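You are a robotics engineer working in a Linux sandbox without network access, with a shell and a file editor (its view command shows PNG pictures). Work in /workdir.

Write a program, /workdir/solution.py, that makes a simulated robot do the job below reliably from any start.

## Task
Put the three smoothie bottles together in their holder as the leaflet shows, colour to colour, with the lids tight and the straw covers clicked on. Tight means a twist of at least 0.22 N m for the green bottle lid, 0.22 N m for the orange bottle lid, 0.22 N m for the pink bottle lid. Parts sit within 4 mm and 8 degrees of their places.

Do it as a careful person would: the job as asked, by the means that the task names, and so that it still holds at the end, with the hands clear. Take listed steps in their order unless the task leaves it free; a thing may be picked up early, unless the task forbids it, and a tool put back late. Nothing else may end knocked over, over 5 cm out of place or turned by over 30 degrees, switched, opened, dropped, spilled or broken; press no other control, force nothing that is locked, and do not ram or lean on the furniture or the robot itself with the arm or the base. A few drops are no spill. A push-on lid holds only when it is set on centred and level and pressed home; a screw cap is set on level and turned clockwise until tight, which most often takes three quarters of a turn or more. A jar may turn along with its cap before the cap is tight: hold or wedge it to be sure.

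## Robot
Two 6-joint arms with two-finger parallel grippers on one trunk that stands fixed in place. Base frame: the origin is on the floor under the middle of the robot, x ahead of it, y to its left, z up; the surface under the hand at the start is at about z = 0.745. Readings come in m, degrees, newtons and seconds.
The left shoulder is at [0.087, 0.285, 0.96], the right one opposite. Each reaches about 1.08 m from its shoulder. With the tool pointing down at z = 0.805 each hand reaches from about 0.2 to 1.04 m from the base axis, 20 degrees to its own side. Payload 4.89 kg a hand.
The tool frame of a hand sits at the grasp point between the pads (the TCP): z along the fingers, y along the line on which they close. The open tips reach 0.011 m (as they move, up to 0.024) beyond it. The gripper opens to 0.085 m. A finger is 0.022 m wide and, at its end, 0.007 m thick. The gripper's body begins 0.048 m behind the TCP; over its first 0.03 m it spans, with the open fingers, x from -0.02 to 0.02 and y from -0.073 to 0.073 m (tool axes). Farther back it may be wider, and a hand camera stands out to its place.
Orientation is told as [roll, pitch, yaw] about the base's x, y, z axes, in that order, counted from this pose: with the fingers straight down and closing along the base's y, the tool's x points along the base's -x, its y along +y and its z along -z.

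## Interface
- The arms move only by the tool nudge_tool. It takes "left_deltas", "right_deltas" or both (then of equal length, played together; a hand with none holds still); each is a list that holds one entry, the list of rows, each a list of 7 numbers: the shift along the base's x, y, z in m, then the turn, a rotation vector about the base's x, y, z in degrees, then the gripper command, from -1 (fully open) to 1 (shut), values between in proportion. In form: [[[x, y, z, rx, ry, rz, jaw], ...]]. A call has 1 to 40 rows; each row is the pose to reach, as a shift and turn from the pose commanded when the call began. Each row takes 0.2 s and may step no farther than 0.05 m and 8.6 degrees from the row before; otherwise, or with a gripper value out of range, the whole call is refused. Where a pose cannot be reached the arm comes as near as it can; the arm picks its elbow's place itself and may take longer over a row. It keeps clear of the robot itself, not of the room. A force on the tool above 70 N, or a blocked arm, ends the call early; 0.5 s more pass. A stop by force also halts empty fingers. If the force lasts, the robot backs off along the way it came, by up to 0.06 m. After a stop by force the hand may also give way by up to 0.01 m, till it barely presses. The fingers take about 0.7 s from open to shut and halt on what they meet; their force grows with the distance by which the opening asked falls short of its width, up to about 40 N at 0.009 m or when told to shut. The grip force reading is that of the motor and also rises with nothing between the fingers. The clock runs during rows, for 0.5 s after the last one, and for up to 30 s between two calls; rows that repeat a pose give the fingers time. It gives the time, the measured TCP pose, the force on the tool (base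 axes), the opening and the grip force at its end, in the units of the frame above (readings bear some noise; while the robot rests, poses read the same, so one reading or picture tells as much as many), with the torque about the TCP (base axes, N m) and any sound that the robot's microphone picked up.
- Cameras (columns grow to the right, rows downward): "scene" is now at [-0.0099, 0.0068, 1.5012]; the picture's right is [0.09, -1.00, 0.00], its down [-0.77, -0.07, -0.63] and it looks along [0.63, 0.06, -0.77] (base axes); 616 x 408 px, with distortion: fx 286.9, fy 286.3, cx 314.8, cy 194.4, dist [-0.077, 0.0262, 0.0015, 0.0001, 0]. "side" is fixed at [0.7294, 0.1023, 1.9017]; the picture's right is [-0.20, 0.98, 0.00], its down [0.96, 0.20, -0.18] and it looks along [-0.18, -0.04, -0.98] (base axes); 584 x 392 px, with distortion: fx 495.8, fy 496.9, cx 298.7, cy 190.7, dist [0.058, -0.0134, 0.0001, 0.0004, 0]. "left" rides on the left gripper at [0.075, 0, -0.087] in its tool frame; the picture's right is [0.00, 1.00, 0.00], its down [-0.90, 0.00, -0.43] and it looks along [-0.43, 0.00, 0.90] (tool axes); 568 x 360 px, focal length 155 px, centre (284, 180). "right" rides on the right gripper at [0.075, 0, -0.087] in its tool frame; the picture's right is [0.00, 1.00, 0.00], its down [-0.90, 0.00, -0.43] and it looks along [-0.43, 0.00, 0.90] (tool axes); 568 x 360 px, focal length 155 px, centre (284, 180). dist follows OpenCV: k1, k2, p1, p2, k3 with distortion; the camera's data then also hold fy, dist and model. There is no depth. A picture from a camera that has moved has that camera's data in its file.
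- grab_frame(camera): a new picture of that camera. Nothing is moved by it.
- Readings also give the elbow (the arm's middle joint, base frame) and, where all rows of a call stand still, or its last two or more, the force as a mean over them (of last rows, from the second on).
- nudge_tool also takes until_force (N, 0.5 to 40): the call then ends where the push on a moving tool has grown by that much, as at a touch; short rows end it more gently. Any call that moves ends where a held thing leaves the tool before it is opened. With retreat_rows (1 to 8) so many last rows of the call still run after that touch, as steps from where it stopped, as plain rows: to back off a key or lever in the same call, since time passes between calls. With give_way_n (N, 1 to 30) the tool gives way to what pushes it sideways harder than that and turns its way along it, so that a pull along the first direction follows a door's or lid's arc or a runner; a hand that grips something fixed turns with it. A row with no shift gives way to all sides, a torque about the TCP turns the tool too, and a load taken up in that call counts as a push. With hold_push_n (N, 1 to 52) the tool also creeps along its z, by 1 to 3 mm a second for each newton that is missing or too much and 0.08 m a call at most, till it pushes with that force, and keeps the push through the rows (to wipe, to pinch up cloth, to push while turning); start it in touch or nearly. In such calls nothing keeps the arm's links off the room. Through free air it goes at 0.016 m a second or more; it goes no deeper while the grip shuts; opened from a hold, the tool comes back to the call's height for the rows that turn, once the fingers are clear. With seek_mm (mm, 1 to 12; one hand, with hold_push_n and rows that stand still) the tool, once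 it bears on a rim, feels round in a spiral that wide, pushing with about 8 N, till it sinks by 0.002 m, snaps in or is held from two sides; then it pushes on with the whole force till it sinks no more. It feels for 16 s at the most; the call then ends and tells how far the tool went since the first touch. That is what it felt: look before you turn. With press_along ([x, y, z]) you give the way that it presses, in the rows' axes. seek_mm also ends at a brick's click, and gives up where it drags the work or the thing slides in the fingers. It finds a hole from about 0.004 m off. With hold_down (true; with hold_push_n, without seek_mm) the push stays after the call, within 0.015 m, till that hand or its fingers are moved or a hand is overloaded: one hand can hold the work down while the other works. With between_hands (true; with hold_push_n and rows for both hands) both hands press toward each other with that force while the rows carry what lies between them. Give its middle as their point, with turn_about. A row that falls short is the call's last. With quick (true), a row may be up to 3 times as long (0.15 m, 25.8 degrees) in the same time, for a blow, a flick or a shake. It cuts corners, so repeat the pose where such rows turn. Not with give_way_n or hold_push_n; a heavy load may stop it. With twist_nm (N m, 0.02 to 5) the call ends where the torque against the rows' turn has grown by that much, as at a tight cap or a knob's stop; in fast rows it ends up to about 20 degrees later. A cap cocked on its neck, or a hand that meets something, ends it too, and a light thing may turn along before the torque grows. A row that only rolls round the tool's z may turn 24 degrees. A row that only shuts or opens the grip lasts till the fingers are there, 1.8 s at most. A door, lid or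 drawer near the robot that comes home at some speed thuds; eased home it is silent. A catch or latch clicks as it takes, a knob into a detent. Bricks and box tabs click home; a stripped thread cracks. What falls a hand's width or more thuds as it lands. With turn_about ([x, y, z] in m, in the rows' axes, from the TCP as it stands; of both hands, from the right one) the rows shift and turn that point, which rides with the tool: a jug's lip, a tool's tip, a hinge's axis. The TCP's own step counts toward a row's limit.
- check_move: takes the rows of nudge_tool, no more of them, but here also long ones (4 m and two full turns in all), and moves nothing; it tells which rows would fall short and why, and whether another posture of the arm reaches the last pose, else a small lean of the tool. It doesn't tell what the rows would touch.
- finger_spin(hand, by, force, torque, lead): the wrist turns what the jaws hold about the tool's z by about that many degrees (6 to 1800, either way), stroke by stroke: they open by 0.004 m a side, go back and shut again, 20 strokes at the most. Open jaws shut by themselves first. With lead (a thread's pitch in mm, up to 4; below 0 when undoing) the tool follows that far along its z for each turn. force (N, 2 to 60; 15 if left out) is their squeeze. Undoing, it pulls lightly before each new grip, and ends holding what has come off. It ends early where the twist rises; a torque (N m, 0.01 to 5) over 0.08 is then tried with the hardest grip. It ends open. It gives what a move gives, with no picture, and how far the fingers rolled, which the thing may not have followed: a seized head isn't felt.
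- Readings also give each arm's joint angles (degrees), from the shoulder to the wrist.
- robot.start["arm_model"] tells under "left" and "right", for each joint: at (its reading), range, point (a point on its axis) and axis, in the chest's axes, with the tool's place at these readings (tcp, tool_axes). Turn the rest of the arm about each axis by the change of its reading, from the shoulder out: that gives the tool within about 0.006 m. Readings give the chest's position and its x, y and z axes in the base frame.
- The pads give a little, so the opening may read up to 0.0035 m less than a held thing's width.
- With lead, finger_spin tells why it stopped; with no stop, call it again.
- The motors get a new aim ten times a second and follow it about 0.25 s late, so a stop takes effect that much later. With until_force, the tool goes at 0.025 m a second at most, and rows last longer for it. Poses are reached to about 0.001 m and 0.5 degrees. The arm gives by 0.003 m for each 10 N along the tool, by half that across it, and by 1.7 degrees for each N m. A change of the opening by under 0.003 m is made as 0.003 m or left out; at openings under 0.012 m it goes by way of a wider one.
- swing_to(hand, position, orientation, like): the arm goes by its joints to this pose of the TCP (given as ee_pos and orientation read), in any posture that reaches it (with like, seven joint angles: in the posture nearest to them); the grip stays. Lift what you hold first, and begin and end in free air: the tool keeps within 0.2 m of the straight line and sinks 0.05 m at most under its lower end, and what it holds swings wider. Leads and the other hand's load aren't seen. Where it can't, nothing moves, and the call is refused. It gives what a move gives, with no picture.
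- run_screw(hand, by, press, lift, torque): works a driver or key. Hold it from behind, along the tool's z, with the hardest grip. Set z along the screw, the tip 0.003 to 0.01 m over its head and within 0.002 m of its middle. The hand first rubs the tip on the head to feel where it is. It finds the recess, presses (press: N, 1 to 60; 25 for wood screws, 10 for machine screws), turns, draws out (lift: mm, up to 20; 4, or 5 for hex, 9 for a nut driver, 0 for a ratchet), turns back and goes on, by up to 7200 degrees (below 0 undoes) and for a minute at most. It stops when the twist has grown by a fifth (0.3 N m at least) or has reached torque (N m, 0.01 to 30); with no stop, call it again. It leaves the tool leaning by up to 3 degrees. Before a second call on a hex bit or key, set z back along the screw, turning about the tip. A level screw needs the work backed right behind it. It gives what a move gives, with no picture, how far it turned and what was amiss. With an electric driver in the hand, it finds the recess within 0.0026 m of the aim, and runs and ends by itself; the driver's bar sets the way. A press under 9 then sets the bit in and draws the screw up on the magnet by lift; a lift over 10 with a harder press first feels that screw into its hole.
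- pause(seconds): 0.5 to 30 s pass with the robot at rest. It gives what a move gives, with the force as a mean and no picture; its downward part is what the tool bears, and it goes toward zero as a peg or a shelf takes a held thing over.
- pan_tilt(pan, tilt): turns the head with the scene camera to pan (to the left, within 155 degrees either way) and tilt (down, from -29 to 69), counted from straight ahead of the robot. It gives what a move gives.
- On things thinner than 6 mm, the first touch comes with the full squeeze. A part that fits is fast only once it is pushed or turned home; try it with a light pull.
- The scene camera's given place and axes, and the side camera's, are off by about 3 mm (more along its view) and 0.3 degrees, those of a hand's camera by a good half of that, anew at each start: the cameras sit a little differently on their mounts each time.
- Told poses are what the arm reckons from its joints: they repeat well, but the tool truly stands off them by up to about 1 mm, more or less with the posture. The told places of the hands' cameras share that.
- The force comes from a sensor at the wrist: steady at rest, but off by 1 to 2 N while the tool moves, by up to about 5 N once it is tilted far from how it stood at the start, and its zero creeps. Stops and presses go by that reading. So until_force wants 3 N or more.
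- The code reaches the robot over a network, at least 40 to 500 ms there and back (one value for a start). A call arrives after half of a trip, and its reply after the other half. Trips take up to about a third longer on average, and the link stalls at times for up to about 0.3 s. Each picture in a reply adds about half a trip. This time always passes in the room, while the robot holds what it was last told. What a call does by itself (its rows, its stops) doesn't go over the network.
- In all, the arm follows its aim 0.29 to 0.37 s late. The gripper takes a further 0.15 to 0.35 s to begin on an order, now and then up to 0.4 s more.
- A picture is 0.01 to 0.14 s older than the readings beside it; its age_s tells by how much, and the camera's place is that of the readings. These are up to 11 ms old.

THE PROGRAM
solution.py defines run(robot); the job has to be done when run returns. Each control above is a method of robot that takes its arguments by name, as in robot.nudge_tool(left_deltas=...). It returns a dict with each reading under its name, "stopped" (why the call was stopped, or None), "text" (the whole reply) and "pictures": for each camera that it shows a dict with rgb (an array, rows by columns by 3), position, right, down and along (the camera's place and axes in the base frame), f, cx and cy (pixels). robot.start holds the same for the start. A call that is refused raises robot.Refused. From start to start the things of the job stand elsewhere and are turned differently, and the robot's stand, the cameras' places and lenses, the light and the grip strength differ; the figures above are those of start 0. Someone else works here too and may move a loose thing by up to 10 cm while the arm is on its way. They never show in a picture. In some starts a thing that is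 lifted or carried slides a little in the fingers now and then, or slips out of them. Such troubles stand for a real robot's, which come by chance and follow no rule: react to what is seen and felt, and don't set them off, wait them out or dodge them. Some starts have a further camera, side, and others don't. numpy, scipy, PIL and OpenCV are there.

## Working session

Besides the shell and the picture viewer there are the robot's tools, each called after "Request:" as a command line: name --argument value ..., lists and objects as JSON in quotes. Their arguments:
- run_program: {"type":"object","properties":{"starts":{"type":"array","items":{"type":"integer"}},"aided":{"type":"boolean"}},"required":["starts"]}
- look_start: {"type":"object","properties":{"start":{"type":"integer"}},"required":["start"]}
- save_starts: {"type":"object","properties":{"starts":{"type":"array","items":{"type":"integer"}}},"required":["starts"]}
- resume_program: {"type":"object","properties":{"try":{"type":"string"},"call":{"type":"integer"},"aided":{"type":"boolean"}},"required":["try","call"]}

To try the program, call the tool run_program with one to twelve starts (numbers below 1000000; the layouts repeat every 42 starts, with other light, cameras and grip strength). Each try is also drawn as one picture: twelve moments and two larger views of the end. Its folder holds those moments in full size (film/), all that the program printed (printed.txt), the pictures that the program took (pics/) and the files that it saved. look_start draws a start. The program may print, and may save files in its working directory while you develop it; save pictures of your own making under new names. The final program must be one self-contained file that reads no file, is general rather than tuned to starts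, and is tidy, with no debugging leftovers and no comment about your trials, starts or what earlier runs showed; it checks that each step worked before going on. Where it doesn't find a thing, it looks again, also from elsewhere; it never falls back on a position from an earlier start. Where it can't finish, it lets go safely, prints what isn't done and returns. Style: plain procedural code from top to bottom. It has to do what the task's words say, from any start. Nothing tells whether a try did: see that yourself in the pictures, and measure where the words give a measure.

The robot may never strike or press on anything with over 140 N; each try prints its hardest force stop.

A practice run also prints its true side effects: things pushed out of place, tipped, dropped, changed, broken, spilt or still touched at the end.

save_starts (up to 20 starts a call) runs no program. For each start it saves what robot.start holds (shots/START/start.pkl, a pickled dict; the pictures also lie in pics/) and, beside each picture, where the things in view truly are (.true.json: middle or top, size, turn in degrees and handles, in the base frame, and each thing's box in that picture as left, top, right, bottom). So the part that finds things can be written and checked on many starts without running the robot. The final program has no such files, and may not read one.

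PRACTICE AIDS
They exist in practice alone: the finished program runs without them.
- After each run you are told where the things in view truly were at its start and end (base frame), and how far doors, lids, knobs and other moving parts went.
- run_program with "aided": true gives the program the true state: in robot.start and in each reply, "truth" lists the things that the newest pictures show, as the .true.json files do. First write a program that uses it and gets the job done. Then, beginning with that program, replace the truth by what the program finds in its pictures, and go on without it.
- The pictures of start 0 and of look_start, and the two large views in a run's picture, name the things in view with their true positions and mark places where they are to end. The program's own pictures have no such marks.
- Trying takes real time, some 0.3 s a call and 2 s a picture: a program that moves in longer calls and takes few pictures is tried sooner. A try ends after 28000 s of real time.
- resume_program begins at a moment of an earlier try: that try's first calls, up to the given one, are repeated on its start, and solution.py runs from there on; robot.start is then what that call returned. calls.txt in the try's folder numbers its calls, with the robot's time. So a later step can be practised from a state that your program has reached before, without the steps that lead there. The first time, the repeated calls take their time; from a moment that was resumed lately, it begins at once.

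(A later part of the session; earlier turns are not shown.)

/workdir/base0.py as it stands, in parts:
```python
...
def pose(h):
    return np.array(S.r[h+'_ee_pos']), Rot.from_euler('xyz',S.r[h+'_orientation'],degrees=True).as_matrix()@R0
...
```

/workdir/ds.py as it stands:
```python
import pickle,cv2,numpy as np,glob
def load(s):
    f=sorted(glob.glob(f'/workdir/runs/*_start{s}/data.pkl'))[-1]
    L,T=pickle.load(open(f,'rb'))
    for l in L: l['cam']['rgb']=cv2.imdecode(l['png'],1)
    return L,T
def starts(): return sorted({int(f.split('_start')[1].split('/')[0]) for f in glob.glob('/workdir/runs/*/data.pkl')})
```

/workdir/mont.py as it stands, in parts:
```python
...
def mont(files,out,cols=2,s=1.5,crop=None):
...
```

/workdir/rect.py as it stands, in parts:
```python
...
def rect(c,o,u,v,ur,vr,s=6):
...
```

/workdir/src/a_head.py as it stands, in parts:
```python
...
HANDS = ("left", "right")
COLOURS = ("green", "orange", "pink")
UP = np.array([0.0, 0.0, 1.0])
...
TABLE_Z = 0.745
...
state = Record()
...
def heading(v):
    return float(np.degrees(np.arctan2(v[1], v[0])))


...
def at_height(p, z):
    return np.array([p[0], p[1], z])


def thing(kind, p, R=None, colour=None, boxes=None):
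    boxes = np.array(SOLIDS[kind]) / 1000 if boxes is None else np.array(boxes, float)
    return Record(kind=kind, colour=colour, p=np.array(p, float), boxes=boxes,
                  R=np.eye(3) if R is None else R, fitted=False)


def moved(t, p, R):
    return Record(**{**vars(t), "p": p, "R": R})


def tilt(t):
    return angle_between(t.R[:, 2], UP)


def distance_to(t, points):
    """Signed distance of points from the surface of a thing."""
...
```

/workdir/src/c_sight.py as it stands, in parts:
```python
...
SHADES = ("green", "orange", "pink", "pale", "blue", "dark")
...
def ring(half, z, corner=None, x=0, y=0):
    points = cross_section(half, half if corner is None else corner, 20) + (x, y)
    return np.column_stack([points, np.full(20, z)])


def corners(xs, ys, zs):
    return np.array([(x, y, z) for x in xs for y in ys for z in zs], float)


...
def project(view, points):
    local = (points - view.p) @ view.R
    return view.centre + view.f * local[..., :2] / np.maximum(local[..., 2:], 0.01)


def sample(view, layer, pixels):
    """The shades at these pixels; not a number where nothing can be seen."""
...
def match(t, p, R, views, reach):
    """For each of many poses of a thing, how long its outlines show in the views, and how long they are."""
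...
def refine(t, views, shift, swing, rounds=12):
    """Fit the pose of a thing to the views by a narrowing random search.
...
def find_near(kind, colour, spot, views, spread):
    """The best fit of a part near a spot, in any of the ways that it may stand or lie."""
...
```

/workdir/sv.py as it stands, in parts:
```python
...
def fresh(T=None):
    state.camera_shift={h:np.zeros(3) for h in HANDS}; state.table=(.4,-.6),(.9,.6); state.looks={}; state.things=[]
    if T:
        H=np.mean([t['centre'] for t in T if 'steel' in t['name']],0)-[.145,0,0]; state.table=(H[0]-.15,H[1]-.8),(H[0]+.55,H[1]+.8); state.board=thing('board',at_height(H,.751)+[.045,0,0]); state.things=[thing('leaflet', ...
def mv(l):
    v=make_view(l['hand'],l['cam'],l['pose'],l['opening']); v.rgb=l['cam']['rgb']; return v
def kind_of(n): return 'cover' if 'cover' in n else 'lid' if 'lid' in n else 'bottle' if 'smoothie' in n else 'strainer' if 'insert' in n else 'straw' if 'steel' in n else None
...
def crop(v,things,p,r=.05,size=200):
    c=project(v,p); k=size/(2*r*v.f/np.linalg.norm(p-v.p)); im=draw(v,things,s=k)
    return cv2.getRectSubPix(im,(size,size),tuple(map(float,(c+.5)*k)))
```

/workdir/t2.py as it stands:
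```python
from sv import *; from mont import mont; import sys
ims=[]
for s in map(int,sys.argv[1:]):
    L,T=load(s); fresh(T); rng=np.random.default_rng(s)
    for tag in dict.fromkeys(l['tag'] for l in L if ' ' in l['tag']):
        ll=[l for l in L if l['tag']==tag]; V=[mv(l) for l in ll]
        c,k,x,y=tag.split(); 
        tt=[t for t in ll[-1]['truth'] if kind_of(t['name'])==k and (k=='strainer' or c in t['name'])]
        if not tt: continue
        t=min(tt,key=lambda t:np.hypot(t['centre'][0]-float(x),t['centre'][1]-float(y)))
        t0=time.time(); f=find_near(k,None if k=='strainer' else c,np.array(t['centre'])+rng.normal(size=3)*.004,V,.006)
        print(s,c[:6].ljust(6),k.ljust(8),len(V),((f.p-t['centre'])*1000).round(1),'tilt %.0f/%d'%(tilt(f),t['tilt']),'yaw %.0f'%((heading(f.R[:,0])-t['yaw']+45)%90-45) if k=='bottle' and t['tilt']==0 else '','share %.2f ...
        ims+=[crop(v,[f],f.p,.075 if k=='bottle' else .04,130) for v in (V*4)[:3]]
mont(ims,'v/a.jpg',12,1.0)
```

View /workdir/v/a.jpg

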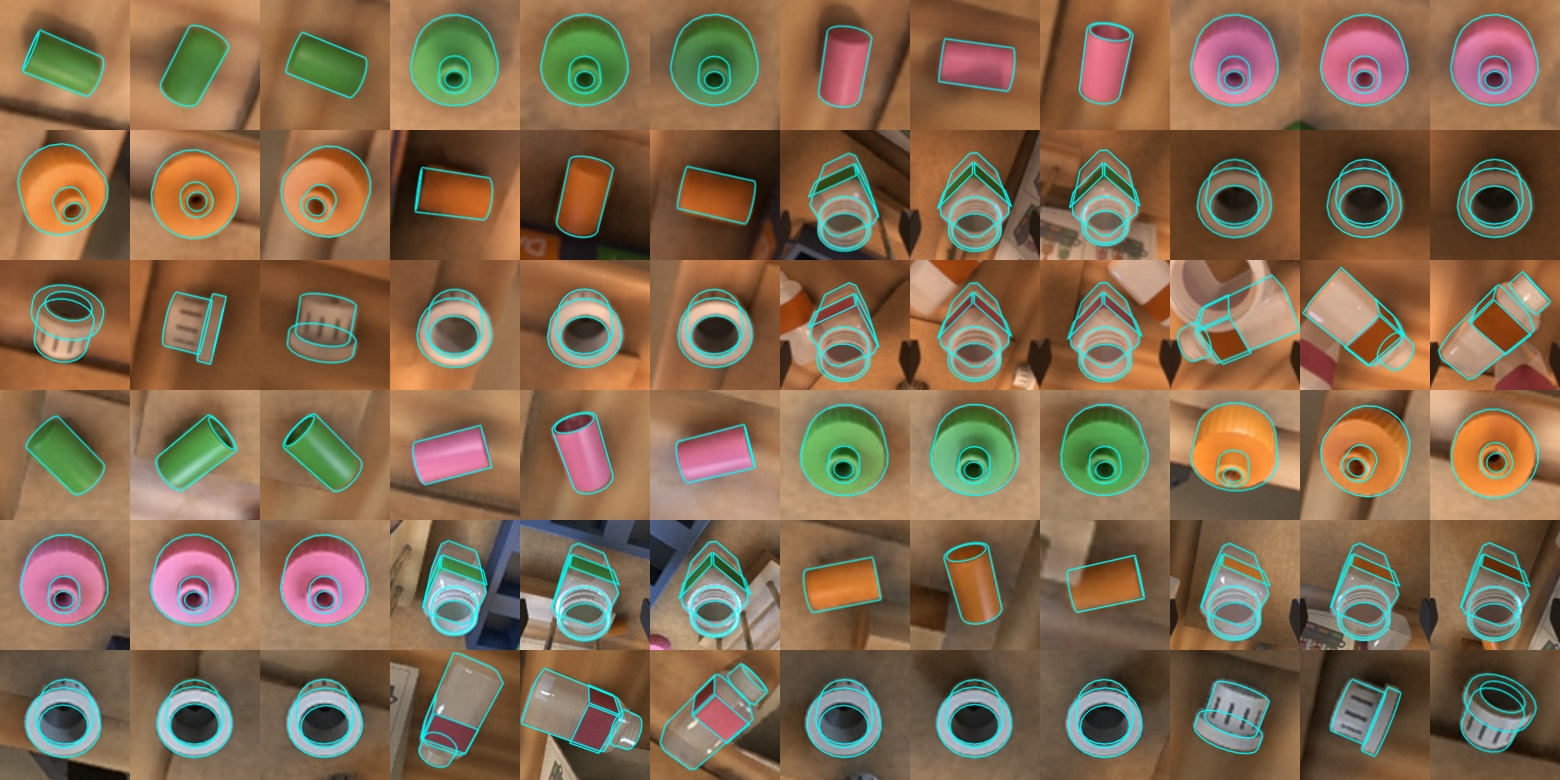

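```bash
cd /workdir; cat >> src/c_sight.py <<'E'


def find_flat(t, views, spread, swing):
    """The best fit of a large thing that stands level, somewhere round its given pose."""
    random = np.random.default_rng(0)
    p = t.p + random.uniform(-1, 1, (600, 3)) * spread
    R = Rotation.from_rotvec(np.outer(random.uniform(-swing, swing, 600), UP), degrees=True).as_matrix() @ t.R
    shown, length = match(t, p, R, views, 0.02)
    fits = [refine(moved(t, p[i], R[i]), views, (0.015, 0.015, 0), (0, 0, 4))
            for i in np.argsort(0.15 * length - shown)[:4]]
    return max(fits, key=lambda fit: fit.merit)


def likely_spots(shade, views, z, count):
    """The places at one height where most views agree on a shade."""
    xs, ys = (np.arange(low, high, 0.005) for low, high in zip(*state.table))
    points = np.stack(np.meshgrid(xs, ys, [z], indexing="ij"), -1)[:, :, 0]
    seen = np.array([sample(view, SHADES.index(shade), project(view, points)) for view in views])
    votes = np.nansum(seen, 0) / np.maximum(np.isfinite(seen).sum(0), 1.5)
    votes[distance_to(state.holder, points * (1, 1, 0) + UP * state.holder.p[2]) < 0] = 0
    local = (points - state.leaflet.p) @ state.leaflet.R
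    votes[(local[..., 0] > -0.1) & (np.abs(local[..., 1]) < 0.21 + np.maximum(local[..., 0] - 0.05, 0))] = 0
    votes = ndimage.gaussian_filter(votes ** 2, 2.5) - ndimage.gaussian_filter(votes ** 2, 9)
    peaks = (votes == ndimage.maximum_filter(votes, 9)) & (votes > 0.02)
    return points[peaks][np.argsort(-votes[peaks])[:count]]


def best_views(point, views, count):
    """The nearest views that show a point."""
    showing = [view for view in views if np.isfinite(sample(view, 0, project(view, point[None, None]))).all()]
    return sorted(showing, key=lambda view: np.linalg.norm(view.p - point))[:count]


def candidates(kind, colour, views):
    """Fits of a part wherever the views hint at it, the best first."""
    spots = [*likely_spots(colour or "pale", views, TABLE_Z + 0.022, 4 if colour else 10)]
    if kind == "bottle":
        spots += [*likely_spots(colour, views, TABLE_Z + 0.08, 3)]
    fits = []
    for spot in spots:
        near = best_views(spot, views, 5)
        if len(near) >= 2:
            fits.append(find_near(kind, colour, spot, near, 0.008))
    return sorted(fits, key=lambda t: -t.share)
E
cat > t3.py <<'E'
from sv import *; from mont import mont; import sys
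ims=[]
for s in map(int,sys.argv[1:]):
    L,T=load(s); fresh(); t0=time.time()
    V=[mv(L[2])]
    h=find_flat(thing('holder',(.55,0,.782)),V,(.22,.3,0),10); H=fresh(T)
    lf=state.things; state.things=[]
    V=[mv(l) for l in L[:8]]
    h2=refine(h,V,(.003,.003,0),(0,0,1))
    l=find_flat(thing('leaflet',h.p*(1,1,0)+(.35,0,.8775)),V,(.08,.2,0),10)
    print(s,'holder',((h.p-H)*1000).round(1),'%.2f'%h.share,((h2.p-H)*1000).round(1),'leaflet',((l.p-lf[0].p)*1000).round(),'%.1f %.2f'%(heading(l.R[:,0])-heading(lf[0].R[:,0]),l.share),'%.1fs'%(time.time()-t0))
    state.holder=h2; state.leaflet=l; state.things=[l]; V=[mv(l) for l in L[:8]]
    for hand in HANDS:
        W=[mv(l) for l in L if l['tag']=='holder' and l['hand']==hand]
        j=refine(h2,W,(.002,.002,.002),(0,0,.5),16)
        F=[refine(j,[v],.002,(0,0,.4),16) for v in W]
        A=np.vstack([np.hstack([np.eye(3)[:,:2],-v.tool[1]]) for v in W]); b=np.concatenate([f.p-H for f in F]); w=np.tile([1,1,.5],len(W))
        x=np.linalg.lstsq(A*w[:,None],b*w,rcond=None)[0]
        print('  ',hand,'joint',((j.p-H)*1000).round(1),'%.2f %.2f'%(heading(j.R[:,0]),j.share),'lsq',(x*1000).round(1),'res',((A@x-b)*1000).round(1).tolist())
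    for k in ('bottle','lid','cover','strainer'):
        for c in (COLOURS if k!='strainer' else [None]):
            t0=time.time(); C=candidates(k,c,V)
            tt=[t for t in T if kind_of(t['name'])==k and (not c or c in t['name'])]
            out=[]
            for f in C[:4 if c else 7]:
                t=min(tt,key=lambda t:np.linalg.norm(f.p-t['centre'])); e=np.linalg.norm(f.p-t['centre'])*1000
                out.append('%.2f/%d'%(f.share,f.merit)+('[%.0fmm %+.0f]'%(e,tilt(f)-t['tilt']) if e<25 else ''))
            print('  ',k,c,*out,'%.1fs'%(time.time()-t0))
E
python t3.py 0 2
```

```text
0 holder [1.7 3.3 0. ] 0.51 [1.4 2.2 0. ] leaflet [ 1.  1. -1.] -0.1 0.33 1.0s
   left joint [0.6 0.9 3.2] -0.20 0.49 lsq [ 0.8  0.9  2.3 -1.  -0.1] res [-0.9, 0.0, 1.7, -0.0, 0.6, -0.2, 0.1, -1.1, -1.4, 0.8, 0.5, -0.1]
   right joint [ 0.6 -0.1  1.1] 0.35 0.49 lsq [ 0.6 -0.1  0.3 -0.4  0.9] res [-0.8, 0.2, 1.6, -0.2, 0.8, -2.1, 0.5, 0.3, 1.4, -0.3, -1.1, -0.9, 0.8, -0.1, 0.0]
   bottle green 0.34/208[3mm +2] 0.32/189[4mm +4] 0.09/-95 0.08/-96 3.7s
   bottle orange 0.38/248[6mm -1] 0.33/199[6mm -1] 0.11/-39 0.11/-48 2.9s
   bottle pink 0.35/243[4mm +0] 0.35/244[4mm +1] 0.10/-74 0.09/-79 3.1s
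   lid green 0.67/349[3mm +1] 0.21/37 0.16/6 0.05/-38 1.2s
   lid orange 0.60/205[4mm -1] 0.30/79 0.19/17 0.9s
   lid pink 0.64/306[3mm +1] 0.50/122 0.14/-4 0.9s
   cover green 0.74/210[3mm +1] 0.34/73 0.20/17 0.09/-13 0.7s
   cover orange 0.66/191[3mm -2] 0.34/45 0.33/55 0.5s
   cover pink 0.65/143[2mm -1] 0.32/62 0.20/12 0.5s
   strainer None 0.55/139[13mm +75] 0.51/207[3mm +3] 0.48/118[3mm +6] 0.33/70 0.26/50 0.25/49 0.25/36 2.1s
2 holder [-0.  -0.3  0. ] 0.60 [-0.2 -2.   0. ] leaflet [ 0.  3. -1.] 1.0 0.34 1.0s
   left joint [ 0.5 -0.8  0.6] 0.03 0.58 lsq [ 0.5 -0.8 -1.   0.   1.9] res [-0.5, 0.0, 0.2, -0.2, 0.6, -0.5, 0.2, 0.0, 0.3, -0.2, -0.8, -0.3, 0.7, 0.2, 0.3]
   right joint [-0.9 -0.6  0. ] 0.27 0.57 lsq [-0.8 -0.5  0.1  0.8 -0.2] res [-0.7, 0.4, 0.4, 0.3, 0.3, 0.3, 0.4, -0.0, 0.5, -0.0, -0.8, -1.2]
   bottle green 0.39/279[2mm +0] 0.38/324[2mm +1] 0.08/-70 0.08/-100 3.4s
   bottle orange 0.37/243[1mm +2] 0.37/245[1mm +2] 0.16/10 0.15/0 3.0s
   bottle pink 0.37/185[4mm -6] 0.30/158[5mm -6] 0.10/-56 0.10/-78 3.5s
   lid green 0.76/399[2mm +3] 0.23/37 0.15/1 0.14/-5 1.2s
   lid orange 0.70/230[3mm -2] 0.21/26 0.16/3 0.06/-40 1.1s
   lid pink 0.74/318[2mm +1] 0.37/72 0.27/45 0.17/10 1.2s
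   cover green 0.74/214[2mm +4] 0.39/103 0.18/11 0.13/-6 0.7s
   cover orange 0.48/99[2mm +3] 0.37/72 0.23/20 0.08/-15 0.6s
   cover pink 0.70/157[2mm +1] 0.43/53 0.37/84 0.25/43 0.7s
   strainer None 0.52/177[2mm +3] 0.47/225[3mm +3] 0.44/134[3mm +7] 0.32/60 0.30/54 0.27/45 0.20/15 2.1s
```

```bash
cd /workdir; cat > t4.py <<'E'
from sv import *; from mont import mont; from rect import rect; import sys
import sv
ims=[]
L,T=load(2); H=fresh(T)
for l in [l for l in L if l['tag']=='holder' and l['hand']=='right'][:3]:
    ims.append(rect(l['cam'],H+[-.0009,-.0006,.025],(0,-1,0),(-1,0,0),(-135,135),(-50,50),5))
mont(ims,'v/a.jpg',1,1.0)
D=[]
for s in range(4):
    L,T=load(s); H=fresh(T)
    for hand in HANDS: D.append((H,[mv(l) for l in L if l['tag']=='holder' and l['hand']==hand]))
def test(name,shapes):
    sv.outlines_of=lambda k,c: shapes; state.looks={}
    R=[];X=[];M=0
    for H,W in D:
        j=refine(thing('holder',H),W,.002,(0,0,.5),12); M+=j.merit
        F=[refine(j,[v],(.0015,.0015,0),(0,0,.3),10) for v in W]
        A=np.vstack([np.hstack([np.eye(2),-v.tool[1][:2,:2]]) for v in W]); b=np.concatenate([(f.p-H)[:2] for f in F])
        x=np.linalg.lstsq(A,b,rcond=None)[0]; R+=list(A@x-b); X.append([*x[:2],j.p[2]-H[2],*x[2:]])
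    print(name,'rms %.2f'%(np.std(R)*1000),'mean',(np.mean(X,0)*1000).round(1),'sd',(np.std(X,0)*1000).round(1),int(M))
flat=np.zeros(3); YS=list(zip(COLOURS,(85,0,-85)))
for hx,hy in((38.5,123.5),(39.5,123.5),(38.5,124.5)): test(f'body {hx} {hy}',[(corners((-hx,hx),(-hy,hy),(-25,25)),'blue',1,flat)])
for h in(27,28,29,30): test(f'pocket {h}',[(corners((-h,h),(y-h,y+h),(25,)),'dark',1,UP) for n,y in YS])
for x in(-35,-34,-33): test(f'strip {x}',[(corners((x-4,x+4),(y-25,y+25),(25,)),n,1,UP) for n,y in YS])
for x in(-34,): test(f'stripdark {x}',[(corners((x-4,x+4),(y-25,y+25),(25,)),'dark',1,UP) for n,y in YS][:0]+[(corners((x-4,x+4),(y-25,y+25),(25,)),n,1,UP) for n,y in YS if n!='orange'])
E
python t4.py
```

```text
body 38.5 123.5 rms 1.73 mean [ 0.6 -1.   1.1 -1.3 -0.3] sd [1.1 0.8 2.6 0.8 0.7] 2525
body 39.5 123.5 rms 1.90 mean [-0.7 -1.2  1.8 -1.2  0. ] sd [0.7 0.5 1.5 0.7 0.9] 2638
body 38.5 124.5 rms 1.42 mean [ 1.6 -0.8 -1.1 -0.6 -0.2] sd [1.8 0.9 2.6 1.2 0.6] 2706
pocket 27 rms 0.35 mean [-0.1 -0.2 -0.3  0.  -0.3] sd [0.8 0.6 1.3 0.6 1.4] 9153
pocket 28 rms 0.23 mean [-0.4 -0.3 -0.8  0.2 -0.2] sd [0.9 0.6 1.3 0.7 1.1] 9749
pocket 29 rms 0.19 mean [-0.5 -0.2 -1.2  0.6 -0.1] sd [0.8 0.6 1.1 0.7 1. ] 9376
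pocket 30 rms 0.24 mean [-0.7 -0.2 -2.7  1.2 -0.1] sd [0.7 0.6 0.7 0.8 1.1] 7931
strip -35 rms 0.60 mean [ 1.4  0.2  2.7  0.1 -0.2] sd [0.8 1.1 1.8 0.5 1. ] 2391
strip -34 rms 0.60 mean [ 0.4  0.3  2.7  0.1 -0.2] sd [0.8 1.1 1.9 0.5 1. ] 2393
strip -33 rms 0.59 mean [-0.6  0.2  2.7  0.1 -0.2] sd [0.8 1.1 1.9 0.5 0.9] 2391
stripdark -34 rms 0.50 mean [ 0.6  0.6  2.2 -0.1 -0.1] sd [0.8 1.  1.9 0.4 0.9] 2096
```

View /workdir/v/a.jpg

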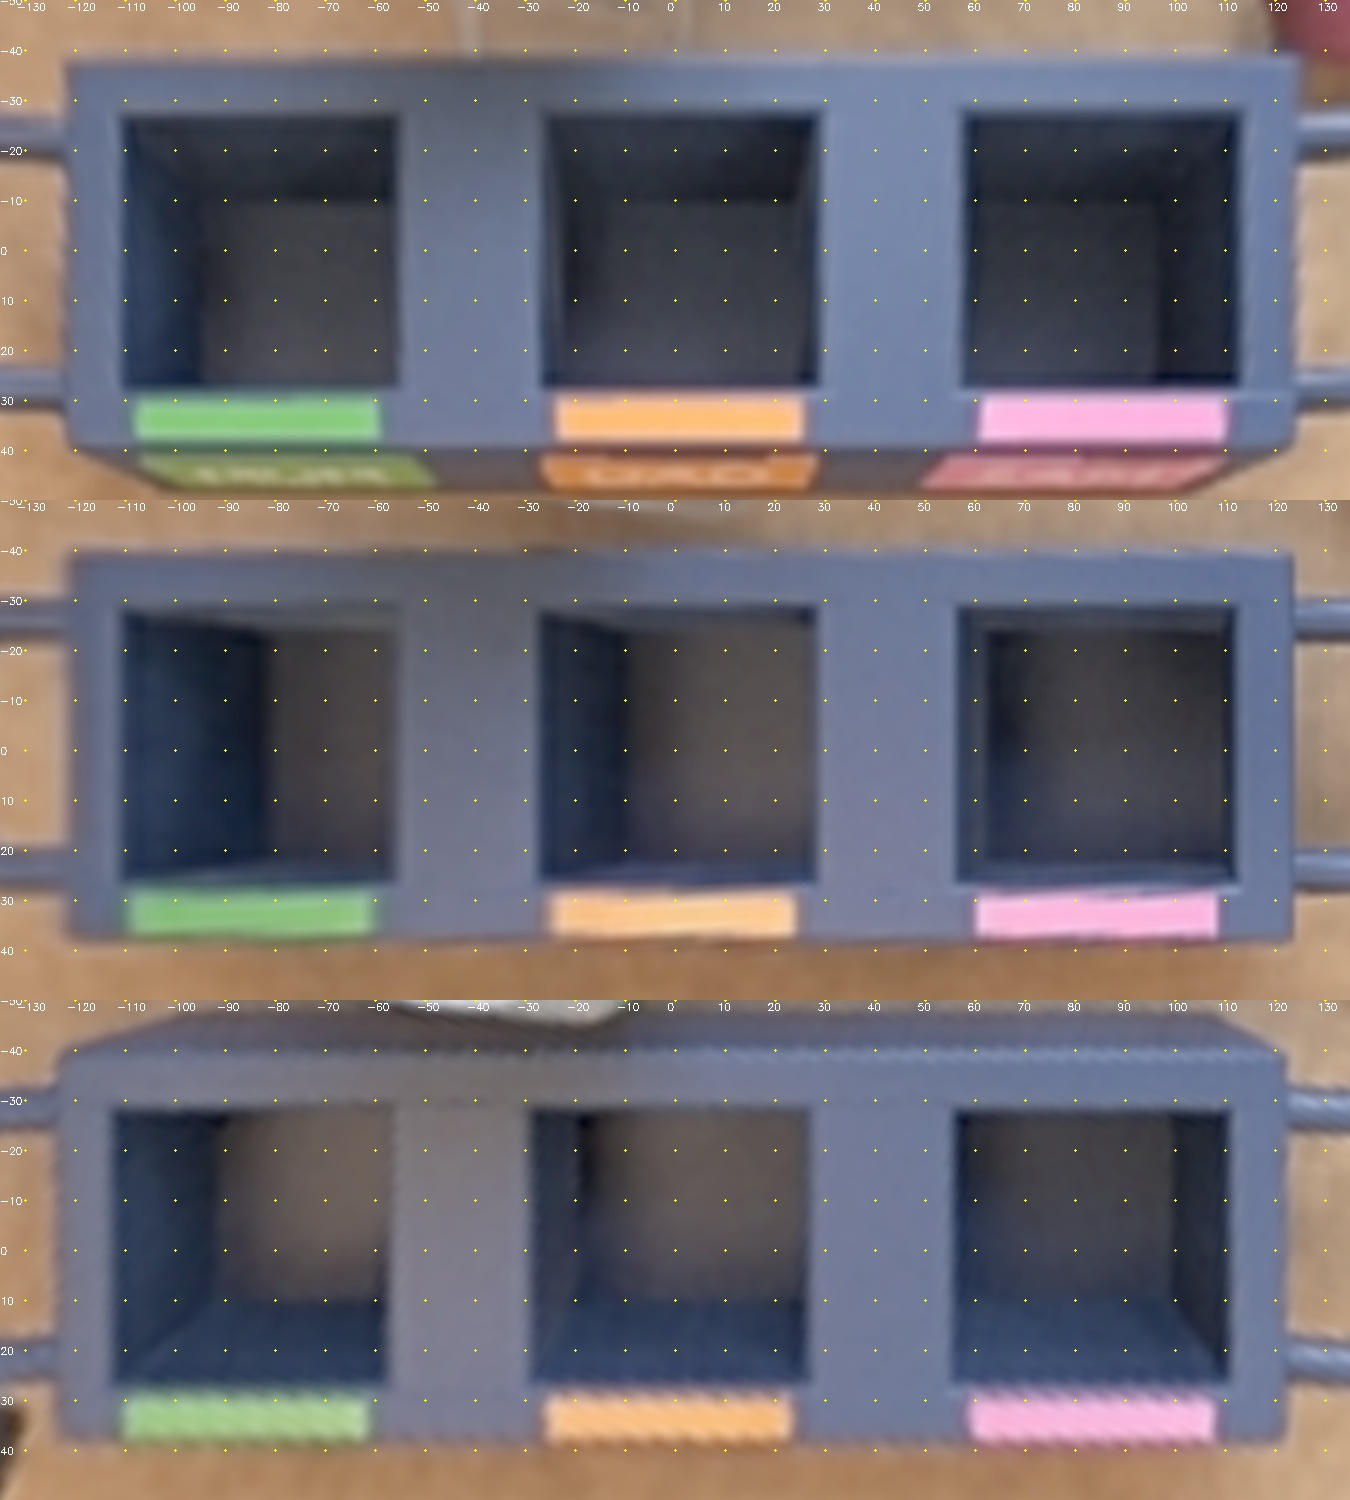

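```bash
cd /workdir
cat > t4.py <<'E'
from sv import *; from mont import mont; import sv
ims=[]; flat=np.zeros(3)
old=sv.outlines_of
for s in range(4):
    L,T=load(s); H=fresh(T); V=[mv(l) for l in L[:8]]; W=[mv(l) for l in L if l['tag']=='stand']
    S=at_height(H,.841)+[.145,0,0]
    for name,sh in (('dark',[o for y in(-55,0,55) for o in[(np.vstack([ring(4,-38,y=y),ring(4,84,y=y)]),'dark',1,flat),(ring(3.5,84,y=y),'dark',3,UP)]]),
                    ('both',[o for y in(-55,0,55) for o in[(np.vstack([ring(4,-38,y=y),ring(4,84,y=y)]),k,1,flat) for k in('dark','pale')]])):
        sv.outlines_of=lambda k,c: sh if k=='stand' else old(k,c); state.looks={}
        t=thing('stand',S); B=best_views(S,V,4)
        f=refine(moved(t,S+[.005,.005,0],t.R),B,(.006,.006,0),(0,0,3))
        R=[refine(moved(t,S+np.random.uniform(-1,1,3)*[.08,.08,0],t.R),B,(.006,.006,0),(0,0,3),8) for i in range(30)]
        print(s,name,((f.p-S)*1000).round(1),'%.2f'%f.share,'others',sorted(['%.2f'%r.share for r in R if np.linalg.norm(r.p-S)>.01])[-3:])
    ims+=[crop(v,[],S+[0,0,.05],.09,300) for v in B[:2]+W[:3]]
mont(ims,'v/a.jpg',5,1.0)
E
python t4.py
```

```text
0 dark [0.9 2.4 0. ] 0.33 others ['0.25', '0.25', '0.25']
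0 both [2.  1.9 0. ] 0.19 others ['0.13', '0.17', '0.17']
1 dark [-0.3  0.9  0. ] 0.58 others ['0.15', '0.35', '0.39']
1 both [-0.1  0.3  0. ] 0.23 others ['0.08', '0.14', '0.14']
2 dark [-0.9 -1.8  0. ] 0.48 others ['0.14', '0.15', '0.33']
2 both [-1.  -0.6  0. ] 0.18 others ['0.06', '0.07', '0.08']
3 dark [ 0.4 -0.6  0. ] 0.57 others ['0.15', '0.16', '0.17']
3 both [ 0.9 -1.5  0. ] 0.26 others ['0.09', '0.11', '0.18']
```

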